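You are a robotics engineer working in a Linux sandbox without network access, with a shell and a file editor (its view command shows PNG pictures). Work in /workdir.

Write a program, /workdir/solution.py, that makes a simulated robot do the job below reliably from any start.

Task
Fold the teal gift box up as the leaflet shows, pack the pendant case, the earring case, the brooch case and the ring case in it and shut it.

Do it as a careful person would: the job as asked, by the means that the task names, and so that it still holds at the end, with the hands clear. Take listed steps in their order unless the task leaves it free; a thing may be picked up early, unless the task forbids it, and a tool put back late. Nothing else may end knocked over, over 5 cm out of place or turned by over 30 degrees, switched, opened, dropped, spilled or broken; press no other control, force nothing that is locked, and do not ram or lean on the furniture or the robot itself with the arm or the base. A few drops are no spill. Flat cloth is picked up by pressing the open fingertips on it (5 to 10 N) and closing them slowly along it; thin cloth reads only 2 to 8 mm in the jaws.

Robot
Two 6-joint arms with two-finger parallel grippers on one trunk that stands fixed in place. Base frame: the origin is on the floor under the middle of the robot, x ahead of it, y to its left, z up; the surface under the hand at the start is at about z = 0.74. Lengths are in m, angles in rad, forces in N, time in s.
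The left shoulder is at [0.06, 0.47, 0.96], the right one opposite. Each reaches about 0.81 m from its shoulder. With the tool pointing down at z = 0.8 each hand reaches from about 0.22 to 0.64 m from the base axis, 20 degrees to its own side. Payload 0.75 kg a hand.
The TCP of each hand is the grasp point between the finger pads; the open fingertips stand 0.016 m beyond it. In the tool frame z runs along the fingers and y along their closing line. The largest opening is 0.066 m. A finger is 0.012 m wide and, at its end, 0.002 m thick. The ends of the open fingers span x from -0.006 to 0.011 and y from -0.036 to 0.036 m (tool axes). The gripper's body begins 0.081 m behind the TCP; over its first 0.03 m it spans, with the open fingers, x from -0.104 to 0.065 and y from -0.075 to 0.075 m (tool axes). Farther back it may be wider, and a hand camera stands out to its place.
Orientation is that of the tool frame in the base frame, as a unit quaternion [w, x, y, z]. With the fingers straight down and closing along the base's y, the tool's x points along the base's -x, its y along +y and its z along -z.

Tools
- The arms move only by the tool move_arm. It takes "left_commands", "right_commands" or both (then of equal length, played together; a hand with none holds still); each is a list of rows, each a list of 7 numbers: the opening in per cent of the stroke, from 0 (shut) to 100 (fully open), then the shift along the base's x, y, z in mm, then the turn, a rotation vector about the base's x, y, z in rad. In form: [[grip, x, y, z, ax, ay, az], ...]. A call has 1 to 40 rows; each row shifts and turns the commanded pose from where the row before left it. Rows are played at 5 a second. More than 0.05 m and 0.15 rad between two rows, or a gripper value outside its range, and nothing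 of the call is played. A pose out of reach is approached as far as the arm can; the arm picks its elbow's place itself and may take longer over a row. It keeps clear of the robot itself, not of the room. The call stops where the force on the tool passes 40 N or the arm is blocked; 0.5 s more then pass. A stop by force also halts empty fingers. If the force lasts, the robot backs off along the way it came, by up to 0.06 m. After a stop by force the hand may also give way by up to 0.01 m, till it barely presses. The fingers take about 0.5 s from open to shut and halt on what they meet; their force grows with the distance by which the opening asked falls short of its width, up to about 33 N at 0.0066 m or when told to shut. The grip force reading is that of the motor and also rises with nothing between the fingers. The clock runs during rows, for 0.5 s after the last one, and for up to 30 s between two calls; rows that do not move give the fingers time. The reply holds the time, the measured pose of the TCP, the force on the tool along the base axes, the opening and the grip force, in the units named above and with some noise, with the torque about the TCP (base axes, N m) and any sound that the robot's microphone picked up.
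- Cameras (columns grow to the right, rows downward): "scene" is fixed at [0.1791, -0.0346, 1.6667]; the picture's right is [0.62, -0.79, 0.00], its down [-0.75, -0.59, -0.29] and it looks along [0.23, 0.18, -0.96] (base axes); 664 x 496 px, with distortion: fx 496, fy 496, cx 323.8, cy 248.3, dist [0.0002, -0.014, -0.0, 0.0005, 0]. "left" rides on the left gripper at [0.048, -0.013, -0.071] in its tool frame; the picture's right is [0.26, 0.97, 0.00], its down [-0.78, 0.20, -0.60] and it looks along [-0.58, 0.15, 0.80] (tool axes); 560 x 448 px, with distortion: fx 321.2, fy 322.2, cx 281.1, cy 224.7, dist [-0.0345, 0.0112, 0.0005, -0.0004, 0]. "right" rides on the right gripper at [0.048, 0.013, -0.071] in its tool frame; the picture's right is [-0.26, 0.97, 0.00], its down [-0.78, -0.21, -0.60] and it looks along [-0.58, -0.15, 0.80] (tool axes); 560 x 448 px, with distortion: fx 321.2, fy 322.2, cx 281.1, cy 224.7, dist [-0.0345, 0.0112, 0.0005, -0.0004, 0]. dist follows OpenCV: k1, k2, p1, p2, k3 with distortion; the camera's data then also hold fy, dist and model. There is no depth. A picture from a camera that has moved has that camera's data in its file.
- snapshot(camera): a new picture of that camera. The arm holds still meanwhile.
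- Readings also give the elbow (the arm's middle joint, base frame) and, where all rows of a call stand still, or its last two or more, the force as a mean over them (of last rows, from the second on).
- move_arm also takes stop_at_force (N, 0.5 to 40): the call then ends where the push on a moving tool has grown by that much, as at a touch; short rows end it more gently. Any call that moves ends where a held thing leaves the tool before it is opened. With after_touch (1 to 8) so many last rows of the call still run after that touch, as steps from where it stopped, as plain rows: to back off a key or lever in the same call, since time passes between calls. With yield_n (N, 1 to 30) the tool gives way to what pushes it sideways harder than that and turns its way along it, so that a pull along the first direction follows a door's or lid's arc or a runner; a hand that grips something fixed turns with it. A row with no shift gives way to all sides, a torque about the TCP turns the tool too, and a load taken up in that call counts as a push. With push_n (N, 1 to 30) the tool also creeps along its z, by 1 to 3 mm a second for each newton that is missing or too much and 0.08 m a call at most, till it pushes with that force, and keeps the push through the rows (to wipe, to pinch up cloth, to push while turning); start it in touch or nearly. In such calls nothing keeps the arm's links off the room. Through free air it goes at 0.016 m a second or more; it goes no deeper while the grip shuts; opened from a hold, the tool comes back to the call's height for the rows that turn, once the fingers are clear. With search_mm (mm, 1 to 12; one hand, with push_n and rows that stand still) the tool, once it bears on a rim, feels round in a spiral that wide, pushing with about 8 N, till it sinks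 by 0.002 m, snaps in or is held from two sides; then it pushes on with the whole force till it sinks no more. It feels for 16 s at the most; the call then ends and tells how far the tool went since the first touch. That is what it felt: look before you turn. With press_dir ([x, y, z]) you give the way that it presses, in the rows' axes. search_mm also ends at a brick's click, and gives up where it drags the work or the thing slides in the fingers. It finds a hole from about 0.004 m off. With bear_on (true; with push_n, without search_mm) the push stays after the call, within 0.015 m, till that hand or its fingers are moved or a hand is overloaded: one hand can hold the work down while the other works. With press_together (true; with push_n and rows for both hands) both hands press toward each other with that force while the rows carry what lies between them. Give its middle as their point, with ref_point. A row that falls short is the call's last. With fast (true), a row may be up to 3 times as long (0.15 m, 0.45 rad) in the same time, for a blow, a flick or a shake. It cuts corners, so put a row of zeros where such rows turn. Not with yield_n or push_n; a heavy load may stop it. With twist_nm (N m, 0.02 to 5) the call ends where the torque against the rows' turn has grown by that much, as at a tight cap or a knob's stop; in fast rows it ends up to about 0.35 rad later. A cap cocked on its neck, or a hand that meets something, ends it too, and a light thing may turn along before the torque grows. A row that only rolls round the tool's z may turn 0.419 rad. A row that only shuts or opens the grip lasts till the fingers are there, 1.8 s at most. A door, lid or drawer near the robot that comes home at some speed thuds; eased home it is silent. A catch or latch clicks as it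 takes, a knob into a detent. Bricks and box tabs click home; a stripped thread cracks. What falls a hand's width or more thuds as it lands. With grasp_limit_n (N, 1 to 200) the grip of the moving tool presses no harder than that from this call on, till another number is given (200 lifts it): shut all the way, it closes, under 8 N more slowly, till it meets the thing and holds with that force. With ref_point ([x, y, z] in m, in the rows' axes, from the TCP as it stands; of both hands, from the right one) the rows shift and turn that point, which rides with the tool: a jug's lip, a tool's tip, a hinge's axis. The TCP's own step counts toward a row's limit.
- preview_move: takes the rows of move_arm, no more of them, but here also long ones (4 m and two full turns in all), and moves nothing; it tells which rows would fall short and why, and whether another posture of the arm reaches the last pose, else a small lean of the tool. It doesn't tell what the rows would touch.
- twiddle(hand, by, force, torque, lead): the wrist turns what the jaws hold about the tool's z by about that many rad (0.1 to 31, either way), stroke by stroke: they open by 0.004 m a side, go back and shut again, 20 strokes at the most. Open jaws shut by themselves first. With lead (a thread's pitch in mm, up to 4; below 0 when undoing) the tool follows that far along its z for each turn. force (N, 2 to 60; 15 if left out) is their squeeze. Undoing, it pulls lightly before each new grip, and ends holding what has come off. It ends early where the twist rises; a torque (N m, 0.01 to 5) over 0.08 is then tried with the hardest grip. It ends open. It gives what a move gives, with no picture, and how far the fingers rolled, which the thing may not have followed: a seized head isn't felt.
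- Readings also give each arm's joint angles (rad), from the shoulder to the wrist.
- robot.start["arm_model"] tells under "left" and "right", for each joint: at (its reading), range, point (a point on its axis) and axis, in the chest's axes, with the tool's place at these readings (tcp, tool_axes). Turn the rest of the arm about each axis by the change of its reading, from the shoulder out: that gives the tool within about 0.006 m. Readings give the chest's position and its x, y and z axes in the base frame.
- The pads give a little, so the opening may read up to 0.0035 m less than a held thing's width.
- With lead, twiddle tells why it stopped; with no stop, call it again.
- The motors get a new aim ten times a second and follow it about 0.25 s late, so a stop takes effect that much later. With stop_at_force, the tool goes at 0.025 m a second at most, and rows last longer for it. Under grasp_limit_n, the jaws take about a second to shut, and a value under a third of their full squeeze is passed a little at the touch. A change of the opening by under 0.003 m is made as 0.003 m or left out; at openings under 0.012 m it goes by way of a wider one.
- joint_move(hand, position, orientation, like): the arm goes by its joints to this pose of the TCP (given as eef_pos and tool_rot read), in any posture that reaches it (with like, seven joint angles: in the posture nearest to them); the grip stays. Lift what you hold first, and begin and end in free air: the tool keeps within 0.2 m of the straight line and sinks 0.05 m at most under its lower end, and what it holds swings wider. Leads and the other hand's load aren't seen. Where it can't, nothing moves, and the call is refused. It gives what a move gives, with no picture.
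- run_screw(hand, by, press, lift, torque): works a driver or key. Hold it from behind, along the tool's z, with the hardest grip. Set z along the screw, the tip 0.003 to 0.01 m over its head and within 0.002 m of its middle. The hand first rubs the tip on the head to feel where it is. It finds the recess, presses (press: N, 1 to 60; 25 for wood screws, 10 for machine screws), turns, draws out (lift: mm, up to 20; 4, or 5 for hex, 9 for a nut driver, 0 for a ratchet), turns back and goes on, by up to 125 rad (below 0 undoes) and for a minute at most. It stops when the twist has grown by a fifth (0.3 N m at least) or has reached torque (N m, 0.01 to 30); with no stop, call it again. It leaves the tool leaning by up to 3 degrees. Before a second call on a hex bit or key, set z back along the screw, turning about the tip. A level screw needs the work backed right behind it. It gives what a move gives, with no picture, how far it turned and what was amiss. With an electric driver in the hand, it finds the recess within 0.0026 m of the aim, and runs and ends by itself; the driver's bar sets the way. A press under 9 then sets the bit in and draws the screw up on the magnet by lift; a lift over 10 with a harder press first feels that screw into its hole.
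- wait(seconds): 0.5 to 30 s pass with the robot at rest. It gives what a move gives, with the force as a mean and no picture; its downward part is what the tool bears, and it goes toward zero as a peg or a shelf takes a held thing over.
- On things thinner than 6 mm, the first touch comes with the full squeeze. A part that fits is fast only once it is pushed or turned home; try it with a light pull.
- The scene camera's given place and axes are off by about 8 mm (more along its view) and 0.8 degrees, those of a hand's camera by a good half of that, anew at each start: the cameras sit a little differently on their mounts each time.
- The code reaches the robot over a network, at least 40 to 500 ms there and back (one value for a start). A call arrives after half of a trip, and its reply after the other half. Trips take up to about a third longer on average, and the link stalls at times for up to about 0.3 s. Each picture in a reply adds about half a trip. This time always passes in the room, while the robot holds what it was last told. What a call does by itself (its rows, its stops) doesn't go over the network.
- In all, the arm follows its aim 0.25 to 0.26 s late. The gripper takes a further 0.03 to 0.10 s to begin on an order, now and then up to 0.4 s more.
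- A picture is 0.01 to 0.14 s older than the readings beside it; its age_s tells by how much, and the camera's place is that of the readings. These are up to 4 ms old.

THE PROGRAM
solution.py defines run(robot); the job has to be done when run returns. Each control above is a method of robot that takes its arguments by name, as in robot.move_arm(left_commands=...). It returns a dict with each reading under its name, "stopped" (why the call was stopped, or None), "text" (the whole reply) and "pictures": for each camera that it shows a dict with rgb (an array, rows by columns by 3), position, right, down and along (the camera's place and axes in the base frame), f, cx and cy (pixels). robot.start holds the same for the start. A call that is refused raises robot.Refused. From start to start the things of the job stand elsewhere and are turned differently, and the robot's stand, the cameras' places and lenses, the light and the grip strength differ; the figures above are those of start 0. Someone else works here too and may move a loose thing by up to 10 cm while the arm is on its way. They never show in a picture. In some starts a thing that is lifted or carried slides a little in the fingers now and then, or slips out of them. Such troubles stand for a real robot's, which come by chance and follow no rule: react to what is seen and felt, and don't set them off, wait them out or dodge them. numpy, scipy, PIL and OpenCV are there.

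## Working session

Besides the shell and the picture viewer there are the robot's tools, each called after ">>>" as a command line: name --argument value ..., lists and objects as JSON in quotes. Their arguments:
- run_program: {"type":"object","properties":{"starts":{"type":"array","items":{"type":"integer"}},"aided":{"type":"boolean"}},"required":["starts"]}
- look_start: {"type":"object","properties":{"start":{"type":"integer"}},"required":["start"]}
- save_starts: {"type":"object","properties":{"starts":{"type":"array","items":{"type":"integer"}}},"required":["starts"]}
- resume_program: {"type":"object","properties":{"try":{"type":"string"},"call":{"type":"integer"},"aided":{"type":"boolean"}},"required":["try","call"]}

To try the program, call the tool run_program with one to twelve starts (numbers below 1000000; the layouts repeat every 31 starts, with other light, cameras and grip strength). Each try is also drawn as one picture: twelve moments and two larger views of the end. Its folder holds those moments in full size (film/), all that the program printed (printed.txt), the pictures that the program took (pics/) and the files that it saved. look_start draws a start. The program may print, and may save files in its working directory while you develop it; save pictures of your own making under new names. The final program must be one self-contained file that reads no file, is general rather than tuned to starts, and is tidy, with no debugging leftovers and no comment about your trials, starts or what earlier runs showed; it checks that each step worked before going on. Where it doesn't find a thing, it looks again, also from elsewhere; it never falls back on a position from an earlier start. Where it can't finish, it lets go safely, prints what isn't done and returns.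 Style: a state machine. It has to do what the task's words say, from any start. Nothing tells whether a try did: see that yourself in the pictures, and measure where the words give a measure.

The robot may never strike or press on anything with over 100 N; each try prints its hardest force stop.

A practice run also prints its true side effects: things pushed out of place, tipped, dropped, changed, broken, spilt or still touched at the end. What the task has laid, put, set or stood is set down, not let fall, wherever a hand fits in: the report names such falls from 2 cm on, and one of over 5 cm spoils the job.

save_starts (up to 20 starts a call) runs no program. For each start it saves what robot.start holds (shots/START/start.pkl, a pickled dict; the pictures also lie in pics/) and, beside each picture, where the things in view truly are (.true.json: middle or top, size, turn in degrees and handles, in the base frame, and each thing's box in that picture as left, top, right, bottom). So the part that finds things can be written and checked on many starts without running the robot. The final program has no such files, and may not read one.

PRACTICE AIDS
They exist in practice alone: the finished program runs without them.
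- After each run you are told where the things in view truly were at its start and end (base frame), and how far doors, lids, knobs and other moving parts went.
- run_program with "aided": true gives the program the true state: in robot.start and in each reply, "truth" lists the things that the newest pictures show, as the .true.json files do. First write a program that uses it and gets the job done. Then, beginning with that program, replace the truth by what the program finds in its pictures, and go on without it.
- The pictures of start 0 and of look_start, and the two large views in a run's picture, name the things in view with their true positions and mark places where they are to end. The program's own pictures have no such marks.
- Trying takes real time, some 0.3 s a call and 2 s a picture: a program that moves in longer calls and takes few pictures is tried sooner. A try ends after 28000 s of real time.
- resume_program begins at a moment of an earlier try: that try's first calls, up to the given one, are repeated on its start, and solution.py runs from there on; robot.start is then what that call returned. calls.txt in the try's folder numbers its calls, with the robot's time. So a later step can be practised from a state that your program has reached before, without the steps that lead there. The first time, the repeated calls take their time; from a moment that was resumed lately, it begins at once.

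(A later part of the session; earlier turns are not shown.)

```bash
cd /workdir && cat src/d_plan.py src/e_strokes.py
```

```text
# ---------------------------------------------------------------- room for the hands and the box

class Hull:
    """A convex piece of the hand as half-spaces, with points along its edges."""

    def __init__(self, corners):
        hull = ConvexHull(corners)
        planes = np.unique(hull.equations.round(6), axis=0)
        self.normals, self.offsets = planes[:, :3], -planes[:, 3]
        on = abs(corners @ self.normals.T - self.offsets) < 1e-5
        self.points = np.concatenate([
            np.linspace(corners[i], corners[j], int(np.linalg.norm(corners[i] - corners[j]) / (2 * MM)) + 2)
            for i, j in combinations(hull.vertices, 2) if (on[i] & on[j]).sum() >= 2])

    def distance(self, points):
        return (points @ self.normals.T - self.offsets).max(axis=-1)


FINGERS = {s: Hull(finger_hull(s, 0.0)) for s in (1, -1)}
PALM_HULLS = [Hull(part) for part in PALM]
# The hand as balls (x, y, z, radius); those of the fingers move apart with them.
PALM_BALLS = np.array([(0, y, -92, 40) for y in (-50, 0, 50)] + [(0, 0, z, 42) for z in (-140, -190)]
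                      + [(-78, 0, -107, 40), (46, 0, -82, 32)]) * MM
FINGER_BALLS = np.array([(4, 2, 6, 11), (2, 7, -14, 18), (0, 14, -45, 27)]) * MM
BODY_X, BODY_Z = 0.188, 0.855              # the robot's own platform reaches this far and this high
SIDES = ("left", "right")
OTHER = {"left": "right", "right": "left"}


def finger_points(finger, opening):
    return FINGERS[finger].points + finger * opening / 2 * EY


def hand_balls(pose, opening):
    balls = np.concatenate([PALM_BALLS] + [(FINGER_BALLS + (0, opening / 2, 0, 0)) * (1, s, 1, 1) for s in (1, -1)])
    return np.c_[carry(pose, balls[:, :3]), balls[:, 3]]


def balls_apart(a, b):
    """The least gap between two sets of balls; b may be a stack of such sets."""
    gaps = cdist(a[:, :3], b.reshape(-1, 4)[:, :3]) - a[:, 3:] - b.reshape(-1, 4)[:, 3]
    return gaps.min(axis=0).reshape(b.shape[:-1]).min(axis=-1)


def hand_corners(pose, opening):
    return carry(pose, np.concatenate(PALM + [finger_hull(s, opening)[:8] for s in (1, -1)]))


def card_points(angles, panels=PANELS):
    """Points all over these panels, in the box frame."""
    frames = panel_frames(np.eye(4), angles)
    return np.concatenate([np.empty((0, 3))] + [carry(frames[s.panel], s.cloud) for s in SOLIDS if s.panel in panels])


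def clearance(pose, opening, for_palm, for_fingers):
    """The least gap from a hand's palm to one set of points on the card and from its fingers to another."""
    palm, fingers = (carry(inverse(pose), points) for points in (for_palm, for_fingers))
    palm, fingers = palm[palm[:, 2] < -0.05], fingers[(abs(fingers) < 0.08).all(axis=1)]
    gaps = [hull.distance(palm) for hull in PALM_HULLS]
    gaps += [hull.distance(fingers - s * opening / 2 * EY) for s, hull in FINGERS.items()]
    return np.concatenate(gaps).min(initial=0.02) - CARD / 2


class Room:
    """Which of the table is bare, and how high the things on the rest of it may be."""

    CELL, CORNER, SHAPE = 5 * MM, np.array([0.0, -0.7]), (190, 300)
    TALL, BESIDE, LOW = 0.13, 0.05, 0.022
    NEAR_EDGE, FAR = 0.27, 0.6

    def __init__(self):
        self.cells = np.c_[np.indices(self.SHAPE).reshape(2, -1).T * self.CELL + self.CORNER,
                           np.full(np.prod(self.SHAPE), TABLE_Z)]
        self.bare = np.zeros(len(self.cells), bool)
        self.tray = None
        self.heights = self.distances = None

    def see(self, belief, picture):
        pose = belief.camera(picture)
        pixels, depth = picture.pixels(pose, self.cells)
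        seen = (depth > 0.05) & picture.inside(pixels) & ~picture.at(belief.hidden_by_robot(picture, pose, 6), pixels)
        colour = np.log(picture.at(picture.rgb, pixels) + 4)
        tint = colour[:, ::2] - colour[:, 1:2]
        near_card = cKDTree(carry(belief.box(), card_points(belief.angles()))[:, :2]).query(
            self.cells[:, :2], distance_upper_bound=0.04)[0]
        wood = seen & (near_card > 0.01) & (near_card < 0.04) & (tint[:, 0] - tint[:, 1] > 0.3)
        if wood.sum() > 50:
            table = np.linalg.norm(tint - np.median(tint[wood], axis=0), axis=1) < 0.2
            self.bare[seen] = (table | picture.at(picture.is_teal, pixels))[seen]
        self.bare |= near_card < 8 * MM
        self.measure()

    def measure(self):
        taken = ~self.bare & (self.cells[:, 0] > self.NEAR_EDGE)
        taken = cv2.morphologyEx(taken.reshape(self.SHAPE).astype(np.uint8), cv2.MORPH_OPEN, np.ones((4, 4), np.uint8))
        heights = taken * np.where(self.cells[:, 0] > self.FAR, self.TALL, self.BESIDE).reshape(self.SHAPE)
        if self.tray is not None:
            low = np.linalg.norm(self.cells[:, :2] - self.tray, axis=1) < 0.17
            heights = np.where(low.reshape(self.SHAPE), taken * self.LOW, heights)
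        self.heights = cv2.dilate(heights, np.ones((5, 5), np.uint8))
        self.distances = cv2.distanceTransform(1 - taken, cv2.DIST_L2, 5) * self.CELL

    def at(self, grid, points):
        index = np.round((points[..., :2] - self.CORNER) / self.CELL).astype(int)
        return grid[np.clip(index[..., 0], 0, self.SHAPE[0] - 1), np.clip(index[..., 1], 0, self.SHAPE[1] - 1)]

    def hand_fits(self, corners):
        """Whether a hand with these corners (or each of many) is clear of the things around and of the robot."""
        height = self.at(self.heights, corners)
        return (((corners[..., 2] > TABLE_Z + height + 0.01) | (height == 0))
                & ((corners[..., 0] > BODY_X) | (corners[..., 2] > BODY_Z))).all(axis=-1)


def spread_over(frames, points):
    """Points of the box frame, for each of many places of the box."""
    return points @ np.swapaxes(frames[:, :3, :3], 1, 2) + frames[:, None, :3, 3]


# ---------------------------------------------------------------- choosing a stroke, an arm and a place
# Strokes are given in the box frame, so that they follow the box when it is seen to have moved.

class Stroke:
    """One way to do a step: make(angles) gives its keys for the creases as they are."""

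    def __init__(self, make, angles, cost=0.0):
        self.make, self.cost = make, cost
        keys = make(angles)
        self.keys = [keys[i] for i in np.unique(np.linspace(0, len(keys) - 1, 7).round().astype(int))]
        self.poses = np.array([key.pose for key in self.keys])
        self.corners = np.concatenate([hand_corners(key.pose, key.opening) for key in self.keys])
        self.balls = np.concatenate([hand_balls(key.pose, key.opening) for key in self.keys])

    def is_clear(self, touched):
        """Whether the hand keeps off the table and the card; the fingers may touch the named panels."""
        rest = [name for name in PANELS if name not in touched]
        return all(hand_corners(key.pose, 0.0)[:8 * len(PALM), 2].min() > 0.015
                   and clearance(key.pose, key.opening, card_points(key.angles), card_points(key.angles, rest)) > 2 * MM
                   for key in self.keys)

    def ease(self, rig, side, boxes):
        """How well an arm can play the stroke with the box in each of these frames; -inf where it cannot."""
        chain = rig.hands[side].chain
        q = chain.joints(boxes[:, None] @ self.poses) - rig.belief[side][:6]
        room = chain.room(q).min(axis=1)
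        able = (room > 0.08) & (abs(np.diff(q, axis=1)).max(axis=(1, 2), initial=0) < 1.5)
        able[able] = rig.room.hand_fits(spread_over(boxes[able], self.corners))
        return np.where(able, np.minimum(room, 0.4) - self.cost, -np.inf)


def pressing(spot, lean, heading, spin, angles):
    """The key at which the shut fingers stand on a spot of the box frame."""
    rot = turn(heading * EZ) @ turn(lean * EY) @ turn(spin * EZ) @ DOWN
    low = min(np.r_[finger_hull(1, 0)[:4], finger_hull(-1, 0)[:4]], key=lambda point: rot[2] @ point) if lean else TIP
    return [Key(frame(rot, spot - rot @ low), 0.0, angles=angles)]


def holds_on(spots, stages):
    """Ways to press on one of these spots that keep clear of the card in all these stages of folding."""
    frames = [panel_frames(np.eye(4), angles) for angles in stages]
    raised = [name for name in PANELS if any(abs(carry(f[name], PANELS[name].pivot + 0.03 * np.cross(
        EZ, PANELS[name].axis))[2]) > 6 * MM for f in frames)]
    points = np.concatenate([card_points(angles, raised) for angles in stages])
    tilts = [(0, 0)] + list(product((20, 40), range(0, 360, 30)))
    holds = [Stroke(partial(pressing, spot, lean * DEG, heading * DEG, spin * DEG), stages[0], lean / 300 + cost)
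             for (cost, spot), (lean, heading), spin in product(spots, tilts, (0, 90, 180, 270))]
    return [hold for hold in holds if hold.corners[:8 * len(PALM), 2].min() > 0.015
            and clearance(hold.poses[0], 0.0, points, points) > 4 * MM]


Plan = namedtuple("Plan", "side stroke hold way")


class Places:
    """The places to which the box can be slid without touching anything, and the way to each."""

    STEP = np.array([0.015, 0.015, 10 * DEG])

    def __init__(self, rig, may_turn):
        now = rig.belief["place"]
        counts = [np.arange(np.ceil((low - at) / step), (high - at) / step)
                  for low, high, at, step in zip((0.27, -0.05), (0.56, 0.42), now, self.STEP)]
        counts = [np.union1d(steps, [0]) for steps in counts] + [np.arange(-19, 20) if may_turn else [0]]
        cells = np.stack(np.meshgrid(*counts, indexing="ij"), axis=-1)
        self.places, here = now + cells * self.STEP, (cells == 0).all(axis=-1)
        points = card_points(rig.belief.angles())
        rim = np.concatenate([np.linspace(a, b, int(np.linalg.norm(b - a) / 0.015) + 1, endpoint=False)
                              for hull in [points[ConvexHull(points[:, :2]).vertices]]
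                              for a, b in zip(hull, np.roll(hull, -1, axis=0))])
        rim = spread_over(placed(self.places.reshape(-1, 3)), rim)
        space = np.minimum(rig.room.at(rig.room.distances, rim), rim[..., 0] - BODY_X).min(axis=1).reshape(here.shape)
        free = space >= min(0.012, space[here][0])
        self.steps = np.where(here, 0.0, np.inf)
        for step in range(1, here.size):
            reached = binary_dilation(np.isfinite(self.steps), np.ones((3, 3, 3))) & free & np.isinf(self.steps)
            if not reached.any():
                break
            self.steps[reached] = step
        self.cells = np.argwhere(np.isfinite(self.steps))
        self.boxes = placed(self.places[tuple(self.cells.T)])
        self.costs = 0.03 * self.steps[tuple(self.cells.T)]

    def way(self, index):
        cell, home, way = self.cells[index], np.argwhere(self.steps == 0)[0], []
        while self.steps[tuple(cell)] > 0:
            way.insert(0, self.places[tuple(cell)])
            nearer = self.cells[(abs(self.cells - cell).max(axis=1) == 1)
                                & (self.steps[tuple(self.cells.T)] < self.steps[tuple(cell)])]
            aim = cell + (home - cell) / self.steps[tuple(cell)]
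            cell = min(nearer, key=lambda near: np.linalg.norm(near - aim))
        return way


def best_plan(rig, strokes, holds, boxes, costs):
    """(score, index of the place, side, stroke, hold) of the best way, with the box in one of these frames."""
    best = (-np.inf, 0, None, None, None)
    fit = holds and np.array([balls_apart(stroke.balls, np.array([hold.balls for hold in holds])) > 0.012
                              for stroke in strokes])
    for side in SIDES:
        ease = np.array([stroke.ease(rig, side, boxes) for stroke in strokes]) - costs
        places = np.argsort(-ease.max(axis=0))[:1500]
        places = places[np.isfinite(ease.max(axis=0)[places])]
        ease, chosen = ease[:, places], None
        if holds and len(places):
            holding = np.array([hold.ease(rig, OTHER[side], boxes[places]) for hold in holds])
            chosen = [np.where(row[:, None], holding, -np.inf) for row in fit]
            ease = 0.6 * ease + 0.4 * np.array([table.max(axis=0) for table in chosen])
        if len(places) and ease.max() > best[0]:
            i, j = np.unravel_index(ease.argmax(), ease.shape)
            best = ease.max(), places[j], side, strokes[i], holds[chosen[i][:, j].argmax()] if holds else None
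    return best


def plan(rig, strokes, touched, spots=(), may_move=True, may_turn=False):
    """The best stroke and hold, with the way along which the box is to be slid first if that is worth it."""
    strokes = [stroke for stroke in strokes if stroke.is_clear(touched)]
    holds = holds_on(spots, [key.angles for key in strokes[0].keys]) if strokes and spots else []
    if not strokes or (spots and not holds):
        return None
    score, _, *best = best_plan(rig, strokes, holds, rig.belief.box()[None], 0.0)
    if may_move and score < 0.05:
        places = Places(rig, may_turn)
        better, index, *there = best_plan(rig, strokes, holds, places.boxes, places.costs)
        if better > score + 0.06:
            return Plan(*there, places.way(index))
    return Plan(*best, []) if np.isfinite(score) else None


# ---------------------------------------------------------------- strokes
# A fold frame is a crease's own: x out along the unfolded panel, y toward its inner face, z along the hinge.
# A hand in it leans outward by `lean` and along the hinge by `pitch`; `flip` turns it half round.

LENGTH = {"side": 40.1 * MM, "wing": 32.2 * MM, "flap": 31.5 * MM, "inner": 39.4 * MM, "front": 41.6 * MM}
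ROLL = ("front", "top", "inner")
SQUARE = np.pi / 2
FORK = 0.03                                # the opening at which one finger works alone
OUTER, INNER = 1, -1


def length_of(crease):
    return LENGTH[crease.split()[-1]]


def fold_frame(crease, angles):
    panel = PANELS[crease]
    own = frame(np.c_[np.cross(EZ, panel.axis), EZ, panel.axis], panel.pivot)
    return panel_frames(np.eye(4), angles)[panel.parent] @ own


def radial(angle):
    return np.array([np.cos(angle), np.sin(angle), 0.0])


def edge_at(length, angle, u):
    """Where the back of a panel ends, in its fold frame."""
    return length * radial(angle) + CARD / 2 * radial(angle - SQUARE) + u * EZ


def fork(point, opening, finger, lean, pitch, flip):
    """A pose that closes across the hinge, with the outer or the inner fingertip at a point."""
    across = np.array([np.cos(lean), -np.sin(lean), 0])
    along = -np.cos(pitch) * np.array([np.sin(lean), np.cos(lean), 0]) - np.sin(pitch) * EZ
    pose = tool_pose(point, along, flip * across, TIP + flip * finger * opening / 2 * EY)
    return shifted(pose, 5 * MM * abs(pose[1, 0]) * EY)


def behind(hinge, angle, length, overlap, u, opening, finger, lean, pitch, flip):
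    """A pose in which one finger touches the back of a panel, reaching this far over its edge."""
    way = max(angle, SQUARE)
    point = hinge + edge_at(length, angle, u) - overlap * radial(way)
    pose = fork((point[0], max(point[1], 0.0), point[2]), opening, finger, lean, pitch, flip)
    spots, out = carry(pose, finger_points(flip * finger, opening)) - hinge, radial(way - SQUARE)
    past_edge = (length - spots @ radial(angle)) / max(out @ radial(angle), 1e-6)
    past_back = (spots @ radial(angle + SQUARE) + CARD / 2) / max(-out @ radial(angle + SQUARE), 1e-6)
    return shifted(pose, np.minimum(past_edge, past_back).max() * out)


def coming_to(keys, aside, height=0.025):
    """The keys, after two more that come down beside the first and then close in on it."""
    first = keys[0]._replace(pose=shifted(keys[0].pose, aside), push=NO_PUSH)
    return [first._replace(pose=shifted(first.pose, height * EZ)), first] + keys


def lift_keys(crease, u, pitch, flip, angles, end=50 * DEG, force=20.0):
    """One finger stands on the blank, the other takes a flat panel by its edge; tilting the hand raises the edge."""
    length, base = length_of(crease), fold_frame(crease, angles)
    stand = np.array([-min(0.02, STROKE - length - 5 * MM), CARD / 2, u])

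    def key(angle, spare=0.0, height=0.0, push=0.0):
        reach = edge_at(length, angle, u) + 0.5 * MM * radial(angle + SQUARE) - stand
        width = min(np.linalg.norm(reach) + spare, STROKE)
        pose = fork(stand + height * EY, width, INNER, -np.arctan2(reach[1], reach[0]), pitch, flip)
        return Key(base @ pose, width, -push * EZ, {**angles, crease: angle})

    return ([key(0, 4.5 * MM, 30 * MM), key(0, 4.5 * MM, 6 * MM), key(0, 4.5 * MM), key(0, 4.5 * MM, push=force),
             key(0, push=force)] + [key(angle, push=force) for angle in np.linspace(0, end, 7)[1:]]
            + [key(end, STROKE, push=0.7 * force), key(end, STROKE), key(end, STROKE, 30 * MM)])


def last_hinge(creases, angles):
    """The hinge of the last of some panels in a row and its angle, in the fold frame of the first."""
    hinge = (inverse(fold_frame(creases[0], angles)) @ fold_frame(creases[-1], angles))[:3, 3] * (1, 1, 0)
    return hinge, sum(angles[name] for name in creases)


def sweep_keys(creases, end, u, lean, pitch, flip, angles):
    """The outer finger gets behind the raised edge of a row of panels and carries the first round to the end angle."""
    length, start, base, keys = length_of(creases[-1]), angles[creases[0]], fold_frame(creases[0], angles), []
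    for turned in np.linspace(0, end - start, int((end - start) / (11 * DEG)) + 2):
        load = min(1, turned / (15 * DEG))
        state = {**angles, creases[0]: start + turned, **{name: angles[name] + 7 * DEG * load for name in creases[1:]}}
        hinge, angle = last_hinge(creases, state)
        pose = behind(hinge, angle, length, 0.27 * length, u, FORK, OUTER, lean, pitch, flip)
        keys.append(Key(base @ pose, FORK, base[:3, :3] @ radial(max(angle, 50 * DEG) + SQUARE) * 5 * load, state))
    return coming_to(keys, 8 * MM * base[:3, 0])


def ear_keys(ear, pitch, flip, angles, end=160 * DEG):
    """The fingers take an ear by its faces from above, and turn it about its hinge."""
    base = fold_frame(ear, angles)
    up = np.sign(base[2, 2]) * EZ
    height = carry(inverse(base), PANELS[PANELS[ear].parent].pivot) * EZ + 23 * MM * up

    def key(angle, over=0.0):
        along = -np.cos(pitch) * up - np.sin(pitch) * radial(angle)
        pose = tool_pose(0.032 * radial(angle) + height + over * up, along, flip * radial(angle + SQUARE))
        return Key(base @ pose, 0.026, angles={**angles, ear: angle})

    return [key(angles[ear], 0.035)] + [key(angle) for angle in np.linspace(angles[ear], end, 13)]


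def roll_keys(u, lean, pitch, flip, angles):
    """The inner finger stands the front up, carries its top over and folds the inner wall down to the outer finger."""
    base, keys = fold_frame("front", angles), []
    start = np.array([angles[name] for name in ROLL])
    raised = np.maximum((SQUARE, *(start[1:] + 4 * DEG)), start)
    over = np.array([SQUARE, SQUARE, max(start[2], 12 * DEG)])
    down = np.full(3, SQUARE)
    for a, b, forces, reaches in ((start, raised, (0, 4), (27, 27)), (raised, over, (6, 8), (27, 27)),
                                  (over, down, (10, 10), (27, 27))):
        for share in np.linspace(0, 1, 4 if a is start else 8)[bool(keys):]:
            state = {**angles, **dict(zip(ROLL, a + share * (b - a)))}
            (hinge, angle), tilt = last_hinge(ROLL, state), lean * (1 - share * (b is down))
            force, reach = (low + share * (high - low) for low, high in (forces, np.multiply(reaches, MM)))
            width = (CARD / 2 - (hinge + edge_at(reach, angle, 0))[0]) / np.cos(tilt)
            width = width if b is down else 0.04
            push = force * radial(np.clip(angle, 110 * DEG, 180 * DEG) + SQUARE)
            pose = behind(hinge, angle, LENGTH["inner"], LENGTH["inner"] - reach, u, width, INNER, tilt, pitch, flip)
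            keys.append(Key(base @ pose, width, base[:3, :3] @ push, state))
    return coming_to(keys, 12 * MM * base[:3, 0])


def wall_keys(wall, u, pitch, flip, angles):
    """The fingers come down over a standing wall, to take it by its faces."""
    base, angle = fold_frame(wall, angles), angles[wall]
    middle = 3.4 * MM * (wall == "front") * radial(angle + SQUARE) + u * EZ
    return [Key(base @ fork(middle + (length_of(wall) + over) * radial(angle), 0.0, OUTER, SQUARE - angle, pitch, flip),
                FORK, angles=angles) for over in (0.02, -0.02)]


def choices(make, angles, **options):
    """A stroke for each combination of these options, each given as {value: cost}."""
    return [Stroke(partial(make, *(value for value, _ in combination)), angles, sum(cost for _, cost in combination))
            for combination in product(*(option.items() for option in options.values()))]


def degrees(*values, best=0, cost=0.003):
    return {value * DEG: abs(value - best) * cost for value in values}


def millimetres(*values, best=0, cost=0.001):
    return {value * MM: abs(value - best) * cost for value in values}


FLIPS = {1: 0.0, -1: 0.0}
```

```bash
cd /workdir && cat src/f_acts.py dev.py ex.py
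```

```text
# ---------------------------------------------------------------- looking at the box

SIGHT = {"left": unit([-0.72, 0.15, 0.68]), "right": unit([-0.72, -0.15, 0.68])}    # clear of the fingers, tool axes
LENS = np.array([0.048, 0.0, -0.071])


def view_poses(rig, side, target, distances, leans=(0, 25, 45)):
    """(pose, joints) from which this hand's camera sees a point, with room all round the hand."""
    chain, found = rig.hands[side].chain, []
    card = carry(rig.belief.box(), card_points(rig.belief.angles()))
    home = np.arctan2(*(chain.shoulder - target)[1::-1])
    for distance, lean, veer, spin in product(distances, leans, (0, -60, 60), range(0, 360, 60)):
        if lean or not veer:
            rot = (turn((home + veer * DEG) * EZ) @ turn(lean * DEG * EY) @ turn(spin * DEG * EZ) @ turn(40 * DEG * EY)
                   @ DOWN)
            pose = frame(rot, target - rot @ (LENS + distance * SIGHT[side]))
            q = chain.joints(pose)
            corners = hand_corners(pose, STROKE)
            if (chain.room(q) > 0.15 and corners[:, 2].min() > TABLE_Z + 0.06 and rig.room.hand_fits(corners - 0.02 * EX)
                    and clearance(pose, STROKE, card, card) > 0.015):
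                found.append((pose, q))
    return found


def parking(side):
    sign = 1 if side == "left" else -1
    return frame(turn(-sign * 0.3 * EZ) @ DOWN, (0.32, sign * 0.42, TABLE_Z + 0.17))


def park(rig, *sides):
    tracks = {side: rig.route(side, parking(side)) for side in sides if gap(rig.aim(side), parking(side))[0] > 0.01}
    if tracks:
        rig.play(tracks)


def make_way(rig, side, *poses):
    """Park the other hand if it is near any of these poses or the way there."""
    other, path = OTHER[side], [rig.aim(side), *poses]
    spots = [between(a, b, share) for a, b in zip(path, path[1:]) for share in (0.33, 0.67, 1)]
    swept = np.concatenate([hand_balls(shifted(spot, z * EZ), STROKE) for spot in spots for z in (0, 0.08)])
    if balls_apart(swept, hand_balls(rig.aim(other), STROKE)) < 0.04:
        park(rig, other)


def look(rig, camera, creases=()):
    """Take a picture and bring the box's estimate up to date. Returns the edge counts, or None if it is not seen."""
    belief, picture = rig.belief, rig.picture(camera)
    counts = belief.try_fit(picture)
    for reach in ((0.025, 15 * DEG), (0.125, 45 * DEG)):
        if counts is None:
            mean, cov = belief.mean.copy(), belief.cov.copy()
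            belief.search([picture], reach, creases)
            counts = belief.try_fit(picture)
            if counts is None:
                belief.mean, belief.cov = mean, cov
    rig.latest = picture
    return counts


def survey(rig, side, count):
    """Look at the blank from postures as unlike as can be, which shows the arm's own errors."""
    views = view_poses(rig, side, rig.belief.box()[:3, 3], (0.22, 0.30))
    taken = [rig.hands[side].q]
    chosen = []
    for _ in range(min(count, len(views))):
        pose, q = max(views, key=lambda view: min(np.linalg.norm((view[1] - q) * (2, 2, 2, 1, 1.5, 0.6)) for q in taken))
        taken.append(q)
        chosen.append((pose, q))
    while chosen:
        pose, _ = chosen.pop(int(np.argmin([abs(q - rig.hands[side].q).max() for _, q in chosen])))
        make_way(rig, side, pose)
        rig.travel(side, pose, STROKE, height=0.11)
        look(rig, side)
        yield


# ---------------------------------------------------------------- folding

def set_after(angle):
    """The angle that a crease springs back to after it was bent this far."""
    return max(0.0, 0.6 * (angle - 14 * DEG))


def on_box(rig, keys):
    box = rig.belief.box()
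    return [Key(box @ key.pose, key.opening, box[:3, :3] @ key.push) for key in keys]


def follow(rig, side, keys, speed=0.05, **options):
    return rig.move(side, *on_box(rig, keys), speed=speed, **options)


def reach_for(rig, side, key):
    """Bring a hand to the first key of a stroke, and take a look from there."""
    pose = rig.belief.box() @ key.pose
    rig.travel(side, pose, key.opening)
    look(rig, side)


def press(rig, side, hold, force):
    """Put the shut fingers on the blank and bear down on it."""
    pose = rig.belief.box() @ hold.poses[0]
    make_way(rig, side, pose)
    rig.travel(side, shifted(pose, 10 * MM * EZ), 0.0, approach=-0.03 * EZ)
    rig.move(side, pose, Key(pose, 0.0, -force * EZ), speed=0.03)
    rig.belief.loosen("place", [3 * MM, 3 * MM, 0.01])


def unpress(rig, side):
    rig.move(side, rig.aim(side), shifted(rig.aim(side), 0.06 * EZ))
    rig.belief.loosen("place", [2 * MM, 2 * MM, 0.01])


def standing_walls(angles):
    walls = [name for name in ("left side", "right side") if 60 * DEG < angles[name] < 110 * DEG]
    return walls + ["front"] if angles["inner"] > 75 * DEG else walls


def haul(rig, way):
    """Slide the box through these places: by a standing wall if it has one, else under the pressing fingers."""
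    belief = rig.belief
    while way:
        angles, boxes = belief.angles(), placed([belief["place"], *way])
        walls = standing_walls(angles)
        grips = [grip for wall in walls
                 for grip in choices(partial(wall_keys, wall), angles, u=millimetres(0, -30, 30),
                                     pitch=degrees(0, -25, 25, -45, 45), flip=FLIPS) if grip.is_clear([wall, *ROLL])]
        grips = grips or holds_on([(0.0, np.array([0, y, CARD])) for y in (0, -0.045, 0.045)], [angles])
        options = []
        for grip, side in product(grips, SIDES):
            ease, chain = grip.ease(rig, side, boxes), rig.hands[side].chain
            steady = np.r_[True, abs(np.diff(chain.joints(boxes @ grip.poses[-1]), axis=0)).max(axis=1) < 1]
            span = np.cumprod(np.isfinite(ease) & steady).sum()
            options.append((span, ease[:span].min(initial=1), side, grip))
        span, _, side, grip = max(options, key=lambda option: option[:2])
        if span < 2:
            raise Trouble("no hand can slide the box")
        make_way(rig, side, *(boxes[:span] @ grip.poses[-1]))
        if walls:
            reach_for(rig, side, grip.keys[0])
            keys = grip.make(belief.angles())
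            follow(rig, side, keys)
            rig.grip(side, 0.0, grasp_limit_n=15)
            rig.move(side, *[shifted(box @ keys[-1].pose, MM * EZ) for box in boxes[1:span]], speed=0.06)
            rig.grip(side, FORK, grasp_limit_n=200)
            belief.guess("place", way[span - 2], [4 * MM, 4 * MM, 0.04])
            follow(rig, side, keys[:1], 0.1)
        else:
            press(rig, side, grip, 6.0)
            rig.move(side, *[Key(box @ grip.poses[0], 0.0, -6 * EZ) for box in boxes[1:span]], speed=0.05)
            belief.guess("place", way[span - 2], [8 * MM, 8 * MM, 0.06])
            unpress(rig, side)
        look(rig, side)
        way = way[span - 1:]


# ======================================================= dev harness
import pickle, os, time
np.set_printoptions(precision=1, suppress=True, linewidth=220)
def say(*a):
    open('log.txt', 'a').write(' '.join(str(x) for x in a) + '\n')
SHORT = {'left side': 'Ls', 'right side': 'Rs', 'left front ear': 'LF', 'right front ear': 'RF', 'left back ear': 'LB', 'right back ear': 'RB',
         'front wall': 'fr', 'wall top': 'top', 'inner wall': 'in', 'back wall': 'bk', 'lid': 'lid', 'left lid wing': 'Lw', 'right lid wing': 'Rw', 'lid flap': 'flap'}
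MINE = {'front wall': 'front', 'wall top': 'top', 'inner wall': 'inner', 'back wall': 'back', 'lid flap': 'flap', 'left lid wing': 'left wing', 'right lid wing': 'right wing'}
class Recorder:
    def __init__(s, robot):
        s.r = robot; s.start = robot.start; s.Refused = robot.Refused; s.n = 0; s.calls = []; s.truth = {}; s.fresh = set(); s.note(robot.start); s.last = robot.start
    def note(s, r):
        if r.get('truth'):
            t = r['truth']; t = t['things'] if isinstance(t, dict) else t
            s.fresh = {x['name'] for x in t}
            for x in t: s.truth[x['name']] = x
    def __getattr__(s, name):
        f = getattr(s.r, name)
        def call(**kw):
            s.n += 1
            r = f(**kw); s.note(r)
            if 'clock' in r: s.last = r
            ex = [l for l in r['text'].split('\n') if not l.startswith(('stops so far', 'clock', 'left_', 'right_', 'chest', 'left joints', 'right joints'))]
            if name != 'snapshot' and (r.get('stopped') or ex): say('   !', s.n, name, r.get('stopped') or '', ex)
            s.calls.append((s.n, name, kw, {k: v for k, v in r.items() if k not in ('pictures', 'text')}))
            return r
        return call
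def tstate(rig, names=None):
    R = rig.robot; o = []
    b = R.truth.get('teal gift box')
    if b: o.append('box %.0f %.0f %.0f y%.0f t%s%s' % (*np.array(b['centre']) * 1000, b['yaw'], b['tilt'], '' if 'teal gift box' in R.fresh else '?'))
    for k, v in SHORT.items():
        t = R.truth.get('teal gift box ' + k)
        if t and (abs(t['now']) > 0.4 if names is None else v in names): o.append('%s %.0f%s' % (v, t['now'], '' if 'teal gift box ' + k in R.fresh else '?'))
    return ' '.join(o)
def st(rig, side, tag='', at=None, names=None):
    h = rig.hands[side]; inv = inverse(rig.belief.box()); at = TIP if at is None else at
    p = carry(inv @ rig.pose(side), at) * 1000; a = carry(inv @ rig.aim(side), at) * 1000
    say('%3d %s %s tip' % (rig.robot.n, tag, side[0]), p, 'miss', p - a, 'F', inv[:3, :3] @ h.force, 'w %.1f' % (h.width * 1000), 'g', rig.robot.last[side + '_gripper_force'], '|', tstate(rig, names))
def overlay(rig, p, name, scale=1):
    B = rig.belief
    im = np.ascontiguousarray(p.rgb[..., ::-1].clip(0, 255).astype(np.uint8)); im = cv2.resize(im, None, fx=scale, fy=scale, interpolation=cv2.INTER_CUBIC)
    px, ac, _, _ = B.box_edges(p, B.hidden_by_robot(p, B.camera(p), 7))
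    if len(px):
        off, ok = p.falling_edges(p.teal, px, ac, np.full(len(px), 2.5), 4)
        for u, o, k in zip(px, off, ok): cv2.circle(im, tuple(np.round(((u + 0.5) * scale - 0.5) * 16).astype(int)), 12, (0, 255, 255) if k and abs(o) < 1.3 else (0, 0, 255), -1, shift=4)
    cv2.imwrite(name + '.png', im)
def checkpoint(rig, name, extra=None):
    B = rig.belief
    pickle.dump(dict(n=rig.robot.n, mean=B.mean, cov=B.cov, hands={s: {k: v for k, v in vars(h).items() if k != 'chain'} for s, h in rig.hands.items()}, truth=rig.robot.truth, room=vars(rig.room), extra=extra), open('ck_%s.pkl' % name, 'wb'))
    say('== checkpoint', name, 'call', rig.robot.n)
def restore(rig, path):
    c = pickle.load(open(path, 'rb')); rig.robot.n = c['n']; rig.belief.mean, rig.belief.cov = c['mean'], c['cov']
    for s, h in rig.hands.items(): vars(h).update(c['hands'][s])
    rig.robot.truth = {**c['truth'], **rig.robot.truth}
    vars(rig.room).update(c.get('room', {}))
    return c['extra']
def run(robot):
    import traceback
    rig = Rig(Recorder(robot))
    try: test(rig)
    except Exception: say(traceback.format_exc()); print(traceback.format_exc()[-600:])
    pickle.dump(rig.robot.calls, open('calls.pkl', 'wb'))
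def bp(rig, x, y, z): return carry(rig.belief.box(), np.array([x, y, z]) * MM)
def bv(rig, *v): return rig.belief.box()[:3, :3] @ np.array(v, float)
def tot(r): return '%d/%d' % tuple(np.sum(list(r.values()), 0)) if r else 'FAIL'
def shot(rig, cam, tag):
    p = rig.picture(cam); cv2.imwrite('s_%s.png' % tag, p.rgb[..., ::-1].clip(0, 255).astype(np.uint8)); return p
def sync(rig):
    for k in SHORT:
        t = rig.robot.truth.get('teal gift box ' + k)
        if t: rig.belief.guess(MINE.get(k, k), t['now'] * DEG, 3 * DEG)
def bstate(rig):
    B = rig.belief
    return 'box %.0f %.0f y%.1f ' % tuple(B['place'] * (1000, 1000, 1 / DEG)) + ' '.join('%s %.0f~%.0f' % (v, B.angle(MINE.get(k, k)) / DEG, B.spread(MINE.get(k, k))[0] / DEG) for k, v in SHORT.items() if abs(B.angle(MINE.get(k, k))) > 2 * DEG)
_look = look
def look(rig, camera, *a, **k):
    r = _look(rig, camera, *a, **k); overlay(rig, rig.latest, 'o%03d' % rig.robot.n)
    say('%3d  look' % rig.robot.n, camera[0], tot(r), bstate(rig), '|', tstate(rig)); return r
def begin(rig):
    B = rig.belief; R = rig.robot
    P = {c: rig.picture(c, R.start) for c in R.start['pictures']}
    pl, sc = find_blank(B, P.values()); B.guess('place', pl, [0.02, 0.02, 0.06])
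    say([B.fit_tips(P[h]) for h in ('left', 'right')], [tot(B.try_fit(P[c])) for c in ('left', 'scene', 'right')])
    for s in ('left', 'right'): rig.anchor(s)
    for s in ('right', 'left'):
        for _ in survey(rig, s, 5): pass
def both(rig, P, keys, speed, N=20, **o):
    t = rig.track(P.side, on_box(rig, keys), speed); hs = OTHER[P.side]; h = rig.hands[hs]
    return rig.play({P.side: t, hs: [(h.goal, 0.0, -N * EZ - 0.6 * r[2] * (1, 1, 0)) for r in t]}, **o)
def seeroom(rig):
    park(rig, 'left', 'right'); look(rig, 'scene'); rig.room.tray = np.array(rig.robot.truth['order tray']['centre'][:2]); rig.room.see(rig.belief, rig.latest)
def arrange(rig, strokes, touched, spots=()):
    t = time.process_time()
    P = plan(rig, strokes, touched, spots, may_turn=bool(standing_walls(rig.belief.angles())))
    say('plan %.1fs' % (time.process_time() - t), P and (P.side, [float(np.round(a, 3)) for a in P.stroke.make.args[-4:] if not isinstance(a, str)], P.hold and P.hold.poses[0][:3, 3] * 1000, len(P.way), P.way and P.way[-1] * (1000, 1000, 1 / DEG)))
    haul(rig, P.way); return P
def spots_at(xs, ys): return [(0.0, np.array([x, y, 3]) * MM) for x in xs for y in ys]
def lift1(rig, c, us=(0, -35, 35), F=12):
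    B = rig.belief; A = B.angles()
    P = arrange(rig, choices(partial(lift_keys, c), A, u=millimetres(*us, best=us[0]), pitch=degrees(0, -15, 15, -30, 30, cost=0.01), flip=FLIPS), [n for n in PANELS if abs(A.get(n, 0)) < 5 * DEG])
    K = P.stroke.make(B.angles()); s = P.side
    make_way(rig, s, B.box() @ K[0].pose); reach_for(rig, s, K[0])
    follow(rig, s, K[1:5], 0.025)
    rig.grip(s, 0.0, grasp_limit_n=F); st(rig, s, 'shut')
    follow(rig, s, [k._replace(opening=0.0) for k in K[5:11]], 0.025); st(rig, s, 'up')
    rig.hands[s].opening = rig.hands[s].width
    follow(rig, s, K[11:], 0.04, grasp_limit_n=200)
    B.loosen("place", [6 * MM, 6 * MM, 0.03]); B.guess(c, set_after(50 * DEG), 8 * DEG); look(rig, s, [c])
def sweep(rig, cs, spots, end=172 * DEG, us=(0, -30, 30), touched=(), N=15):
    B = rig.belief; A = B.angles(); c = cs[0]
    P = arrange(rig, choices(partial(sweep_keys, cs, end), A, u=millimetres(*us, best=us[0]), lean=degrees(22, 32, best=28), pitch=degrees(0, -15, 15, -30, 30, cost=0.006), flip=FLIPS), [*cs, *touched], spots)
    s = P.side; press(rig, OTHER[s], P.hold, N); st(rig, OTHER[s], 'hold')
    reach_for(rig, s, P.stroke.keys[0]); sync(rig); K = P.stroke.make(B.angles()); n = len(K)
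    follow(rig, s, K[1:2]); rig.settle(s); st(rig, s, 'down')
    for part in (K[2:6], K[6:n - 3], K[n - 3:]):
        both(rig, P, part, 0.04, N); st(rig, s, 'to %.0f' % (part[-1].angles[c] / DEG))
    back = [k._replace(push=NO_PUSH) for k in K[:1:-1] if k.angles[c] > set_after(end) - 20 * DEG]
    both(rig, P, back, 0.08, N); st(rig, s, 'back')
    rig.move(s, shifted(rig.aim(s), 0.05 * EZ)); B.guess(c, set_after(end), 8 * DEG); B.loosen('place', [2 * MM, 2 * MM, 0.01]); sync(rig); look(rig, s, [c]); sync(rig)
    unpress(rig, OTHER[s])
def fold_ear(rig, c, spots, F=12):
    B = rig.belief; A = B.angles()
    P = arrange(rig, choices(partial(ear_keys, c), A, pitch=degrees(0, -15, 15), flip=FLIPS), [c, PANELS[c].parent], spots)
    s = P.side; press(rig, OTHER[s], P.hold, 10)
    reach_for(rig, s, P.stroke.keys[0]); K = P.stroke.make(B.angles())
    follow(rig, s, K[:2]); rig.grip(s, 0.0, grasp_limit_n=F); st(rig, s, 'pinch')
    for part in (K[2:6], K[6:11], K[11:]):
        follow(rig, s, [k._replace(opening=0.0) for k in part], 0.06); st(rig, s, 'to %.0f' % (part[-1].angles[c] / DEG))
    back = [k._replace(opening=0.0) for k in K[::-1] if k.angles[c] > 80 * DEG]
    follow(rig, s, back, 0.08); rig.grip(s, 0.02, grasp_limit_n=200); st(rig, s, 'back')
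    rig.move(s, shifted(rig.aim(s), 0.04 * EZ)); B.guess(c, 80 * DEG, 8 * DEG); B.loosen(PANELS[c].parent, 3 * DEG); B.loosen('place', [3 * MM, 3 * MM, 0.02]); sync(rig); look(rig, s, [c]); sync(rig)
    unpress(rig, OTHER[s])
RN = ('fr', 'top', 'in', 'Ls', 'Rs', 'LF', 'RF')
def roll(rig, N=18):
    B = rig.belief; A = B.angles()
    P = arrange(rig, choices(roll_keys, A, u=millimetres(0), lean=degrees(15, 25, 35, best=30), pitch=degrees(0, -15, 15, cost=0.008), flip=FLIPS), ROLL, spots_at((0, -25, 25), (48,)))
    s = P.side; press(rig, OTHER[s], P.hold, N)
    reach_for(rig, s, P.stroke.keys[0]); sync(rig); K = P.stroke.make(B.angles()); n = len(K)
    for part in (K[1:6], K[6:9], K[9:11], K[11:13], K[13:15], K[15:17], K[17:19], K[19:]):
        both(rig, P, part, 0.04, N); st(rig, s, 'to %s' % [round(part[-1].angles[c] / DEG) for c in ROLL], names=RN)
    rig.grip(s, 0.0); st(rig, s, 'pinch', names=RN); shot(rig, s, 'pinch')
    rig.move(s, Key(rig.aim(s), 0.0)); rig.grip(s, 0.03); st(rig, s, 'open', names=RN)
    rig.move(s, shifted(rig.aim(s), 0.08 * EZ)); B.loosen('place', [3 * MM, 3 * MM, 0.02]); sync(rig); look(rig, s)
    unpress(rig, OTHER[s])
```

>>> resume_program --try "037_start14" --call 253 --aided true

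```text
start 14: the program ran to its end; ended at 861 s after 119 calls; force stops 0; side effects: none; picture: runs/038_start14/film.png
truly, at the start (base frame, m): teal gift box middle [0.374, 0.113, 0.741], turned -55.0 degrees; pendant case middle [0.412, -0.235, 0.752], turned 6.0 degrees; teal gift box inside top [0.376, 0.114, 0.743], turned -55.0 degrees; earring case middle [0.494, -0.232, 0.752], turned -4.0 degrees; brooch case middle [0.409, -0.155, 0.752], turned -1.0 degrees; ring case middle [0.491, -0.152, 0.752], turned 10.0 degrees; order tray middle [0.451, -0.193, 0.744], turned 2.0 degrees; polishing cloth middle [0.458, -0.447, 0.756], its own corners [[0.374, -0.413, 0.741], [0.354, -0.495, 0.742], [0.524, -0.445, 0.741], [0.495, -0.322, 0.741]], 32% lying open; teal gift box front wall middle [0.303, 0.063, 0.741], turned to -0.0 degrees (shut 90.0, open 0.0); teal gift box wall top middle [0.284, 0.05, 0.741], turned to -0.0 degrees (shut 90.0, open 0.0); teal gift box inner wall middle [0.265, 0.037, 0.741], turned to 0.0 degrees (shut 90.0, open 0.0); teal gift box left front ear middle [0.241, 0.15, 0.741], turned to -0.0 degrees (shut 90.0, open 0.0); teal gift box left side middle [0.313, 0.2, 0.741], turned to 0.0 degrees (shut 90.0, open 0.0); teal gift box right front ear middle [0.363, -0.025, 0.741], turned to -0.0 degrees (shut 90.0, open 0.0); teal gift box right side middle [0.435, 0.026, 0.741], turned to 0.0 degrees (shut 90.0, open 0.0); teal gift box back wall middle [0.445, 0.163, 0.741], turned to -0.0 degrees (shut 90.0, open 0.0)
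truly, at the end (base frame, m): teal gift box middle [0.434, -0.039, 0.742], turned 25.0 degrees; pendant case middle [0.421, -0.264, 0.752], turned 11.0 degrees; teal gift box inside top [0.434, -0.038, 0.743], turned 25.0 degrees; earring case middle [0.503, -0.254, 0.752], turned 2.0 degrees; brooch case middle [0.411, -0.185, 0.752], turned 4.0 degrees; ring case middle [0.492, -0.175, 0.752], turned 16.0 degrees; polishing cloth middle [0.458, -0.447, 0.756], its own corners [[0.374, -0.413, 0.741], [0.354, -0.495, 0.742], [0.524, -0.445, 0.741], [0.495, -0.322, 0.741]], 32% lying open; folded work t-shirt middle [0.422, 0.541, 0.769], turned -89.0 degrees; folded work t-shirt middle [0.428, 0.533, 0.749], turned -91.0 degrees; order tray middle [0.456, -0.22, 0.744], turned 8.0 degrees; teal gift box lid flap middle [0.338, 0.169, 0.757], turned to 88.8 degrees (shut 90.0, open 0.0); teal gift box right lid wing middle [0.437, 0.15, 0.756], turned to 90.0 degrees (shut 90.0, open 0.0); teal gift box lid middle [0.364, 0.113, 0.742], turned to 0.1 degrees (shut 90.0, open 0.0); teal gift box wall top middle [0.461, -0.097, 0.782], turned to 80.6 degrees (shut 90.0, open 0.0); teal gift box left side middle [0.355, -0.076, 0.762], turned to 88.4 degrees (shut 90.0, open 0.0); teal gift box left lid wing middle [0.288, 0.081, 0.756], turned to 90.2 degrees (shut 90.0, open 0.0)
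truly, parts that move: teal gift box front wall turns from 90 (shut) to 0 (open) degrees: -0 at the start, -0 to 90.6 on the way, 89.3 at the end; teal gift box wall top turns from 90 (shut) to 0 (open) degrees: -0 at the start, -0 to 82 on the way, 80.6 at the end; teal gift box inner wall turns from 90 (shut) to 0 (open) degrees: 0 at the start, 0 to 118.4 on the way, 98.2 at the end; teal gift box left front ear turns from 90 (shut) to 0 (open) degrees: -0 at the start, -0 to 90 on the way, 89.5 at the end; teal gift box left side turns from 90 (shut) to 0 (open) degrees: 0 at the start, 0 to 88.5 on the way, 88.4 at the end; teal gift box right front ear turns from 90 (shut) to 0 (open) degrees: -0 at the start, -0 to 89.5 on the way, 89.5 at the end; teal gift box right side turns from 90 (shut) to 0 (open) degrees: 0 at the start, 0 to 88.5 on the way, 88.4 at the end; teal gift box back wall turns from 90 (shut) to 0 (open) degrees: -0 at the start, -0.6 to 0.6 on the way, -0.1 at the end
```

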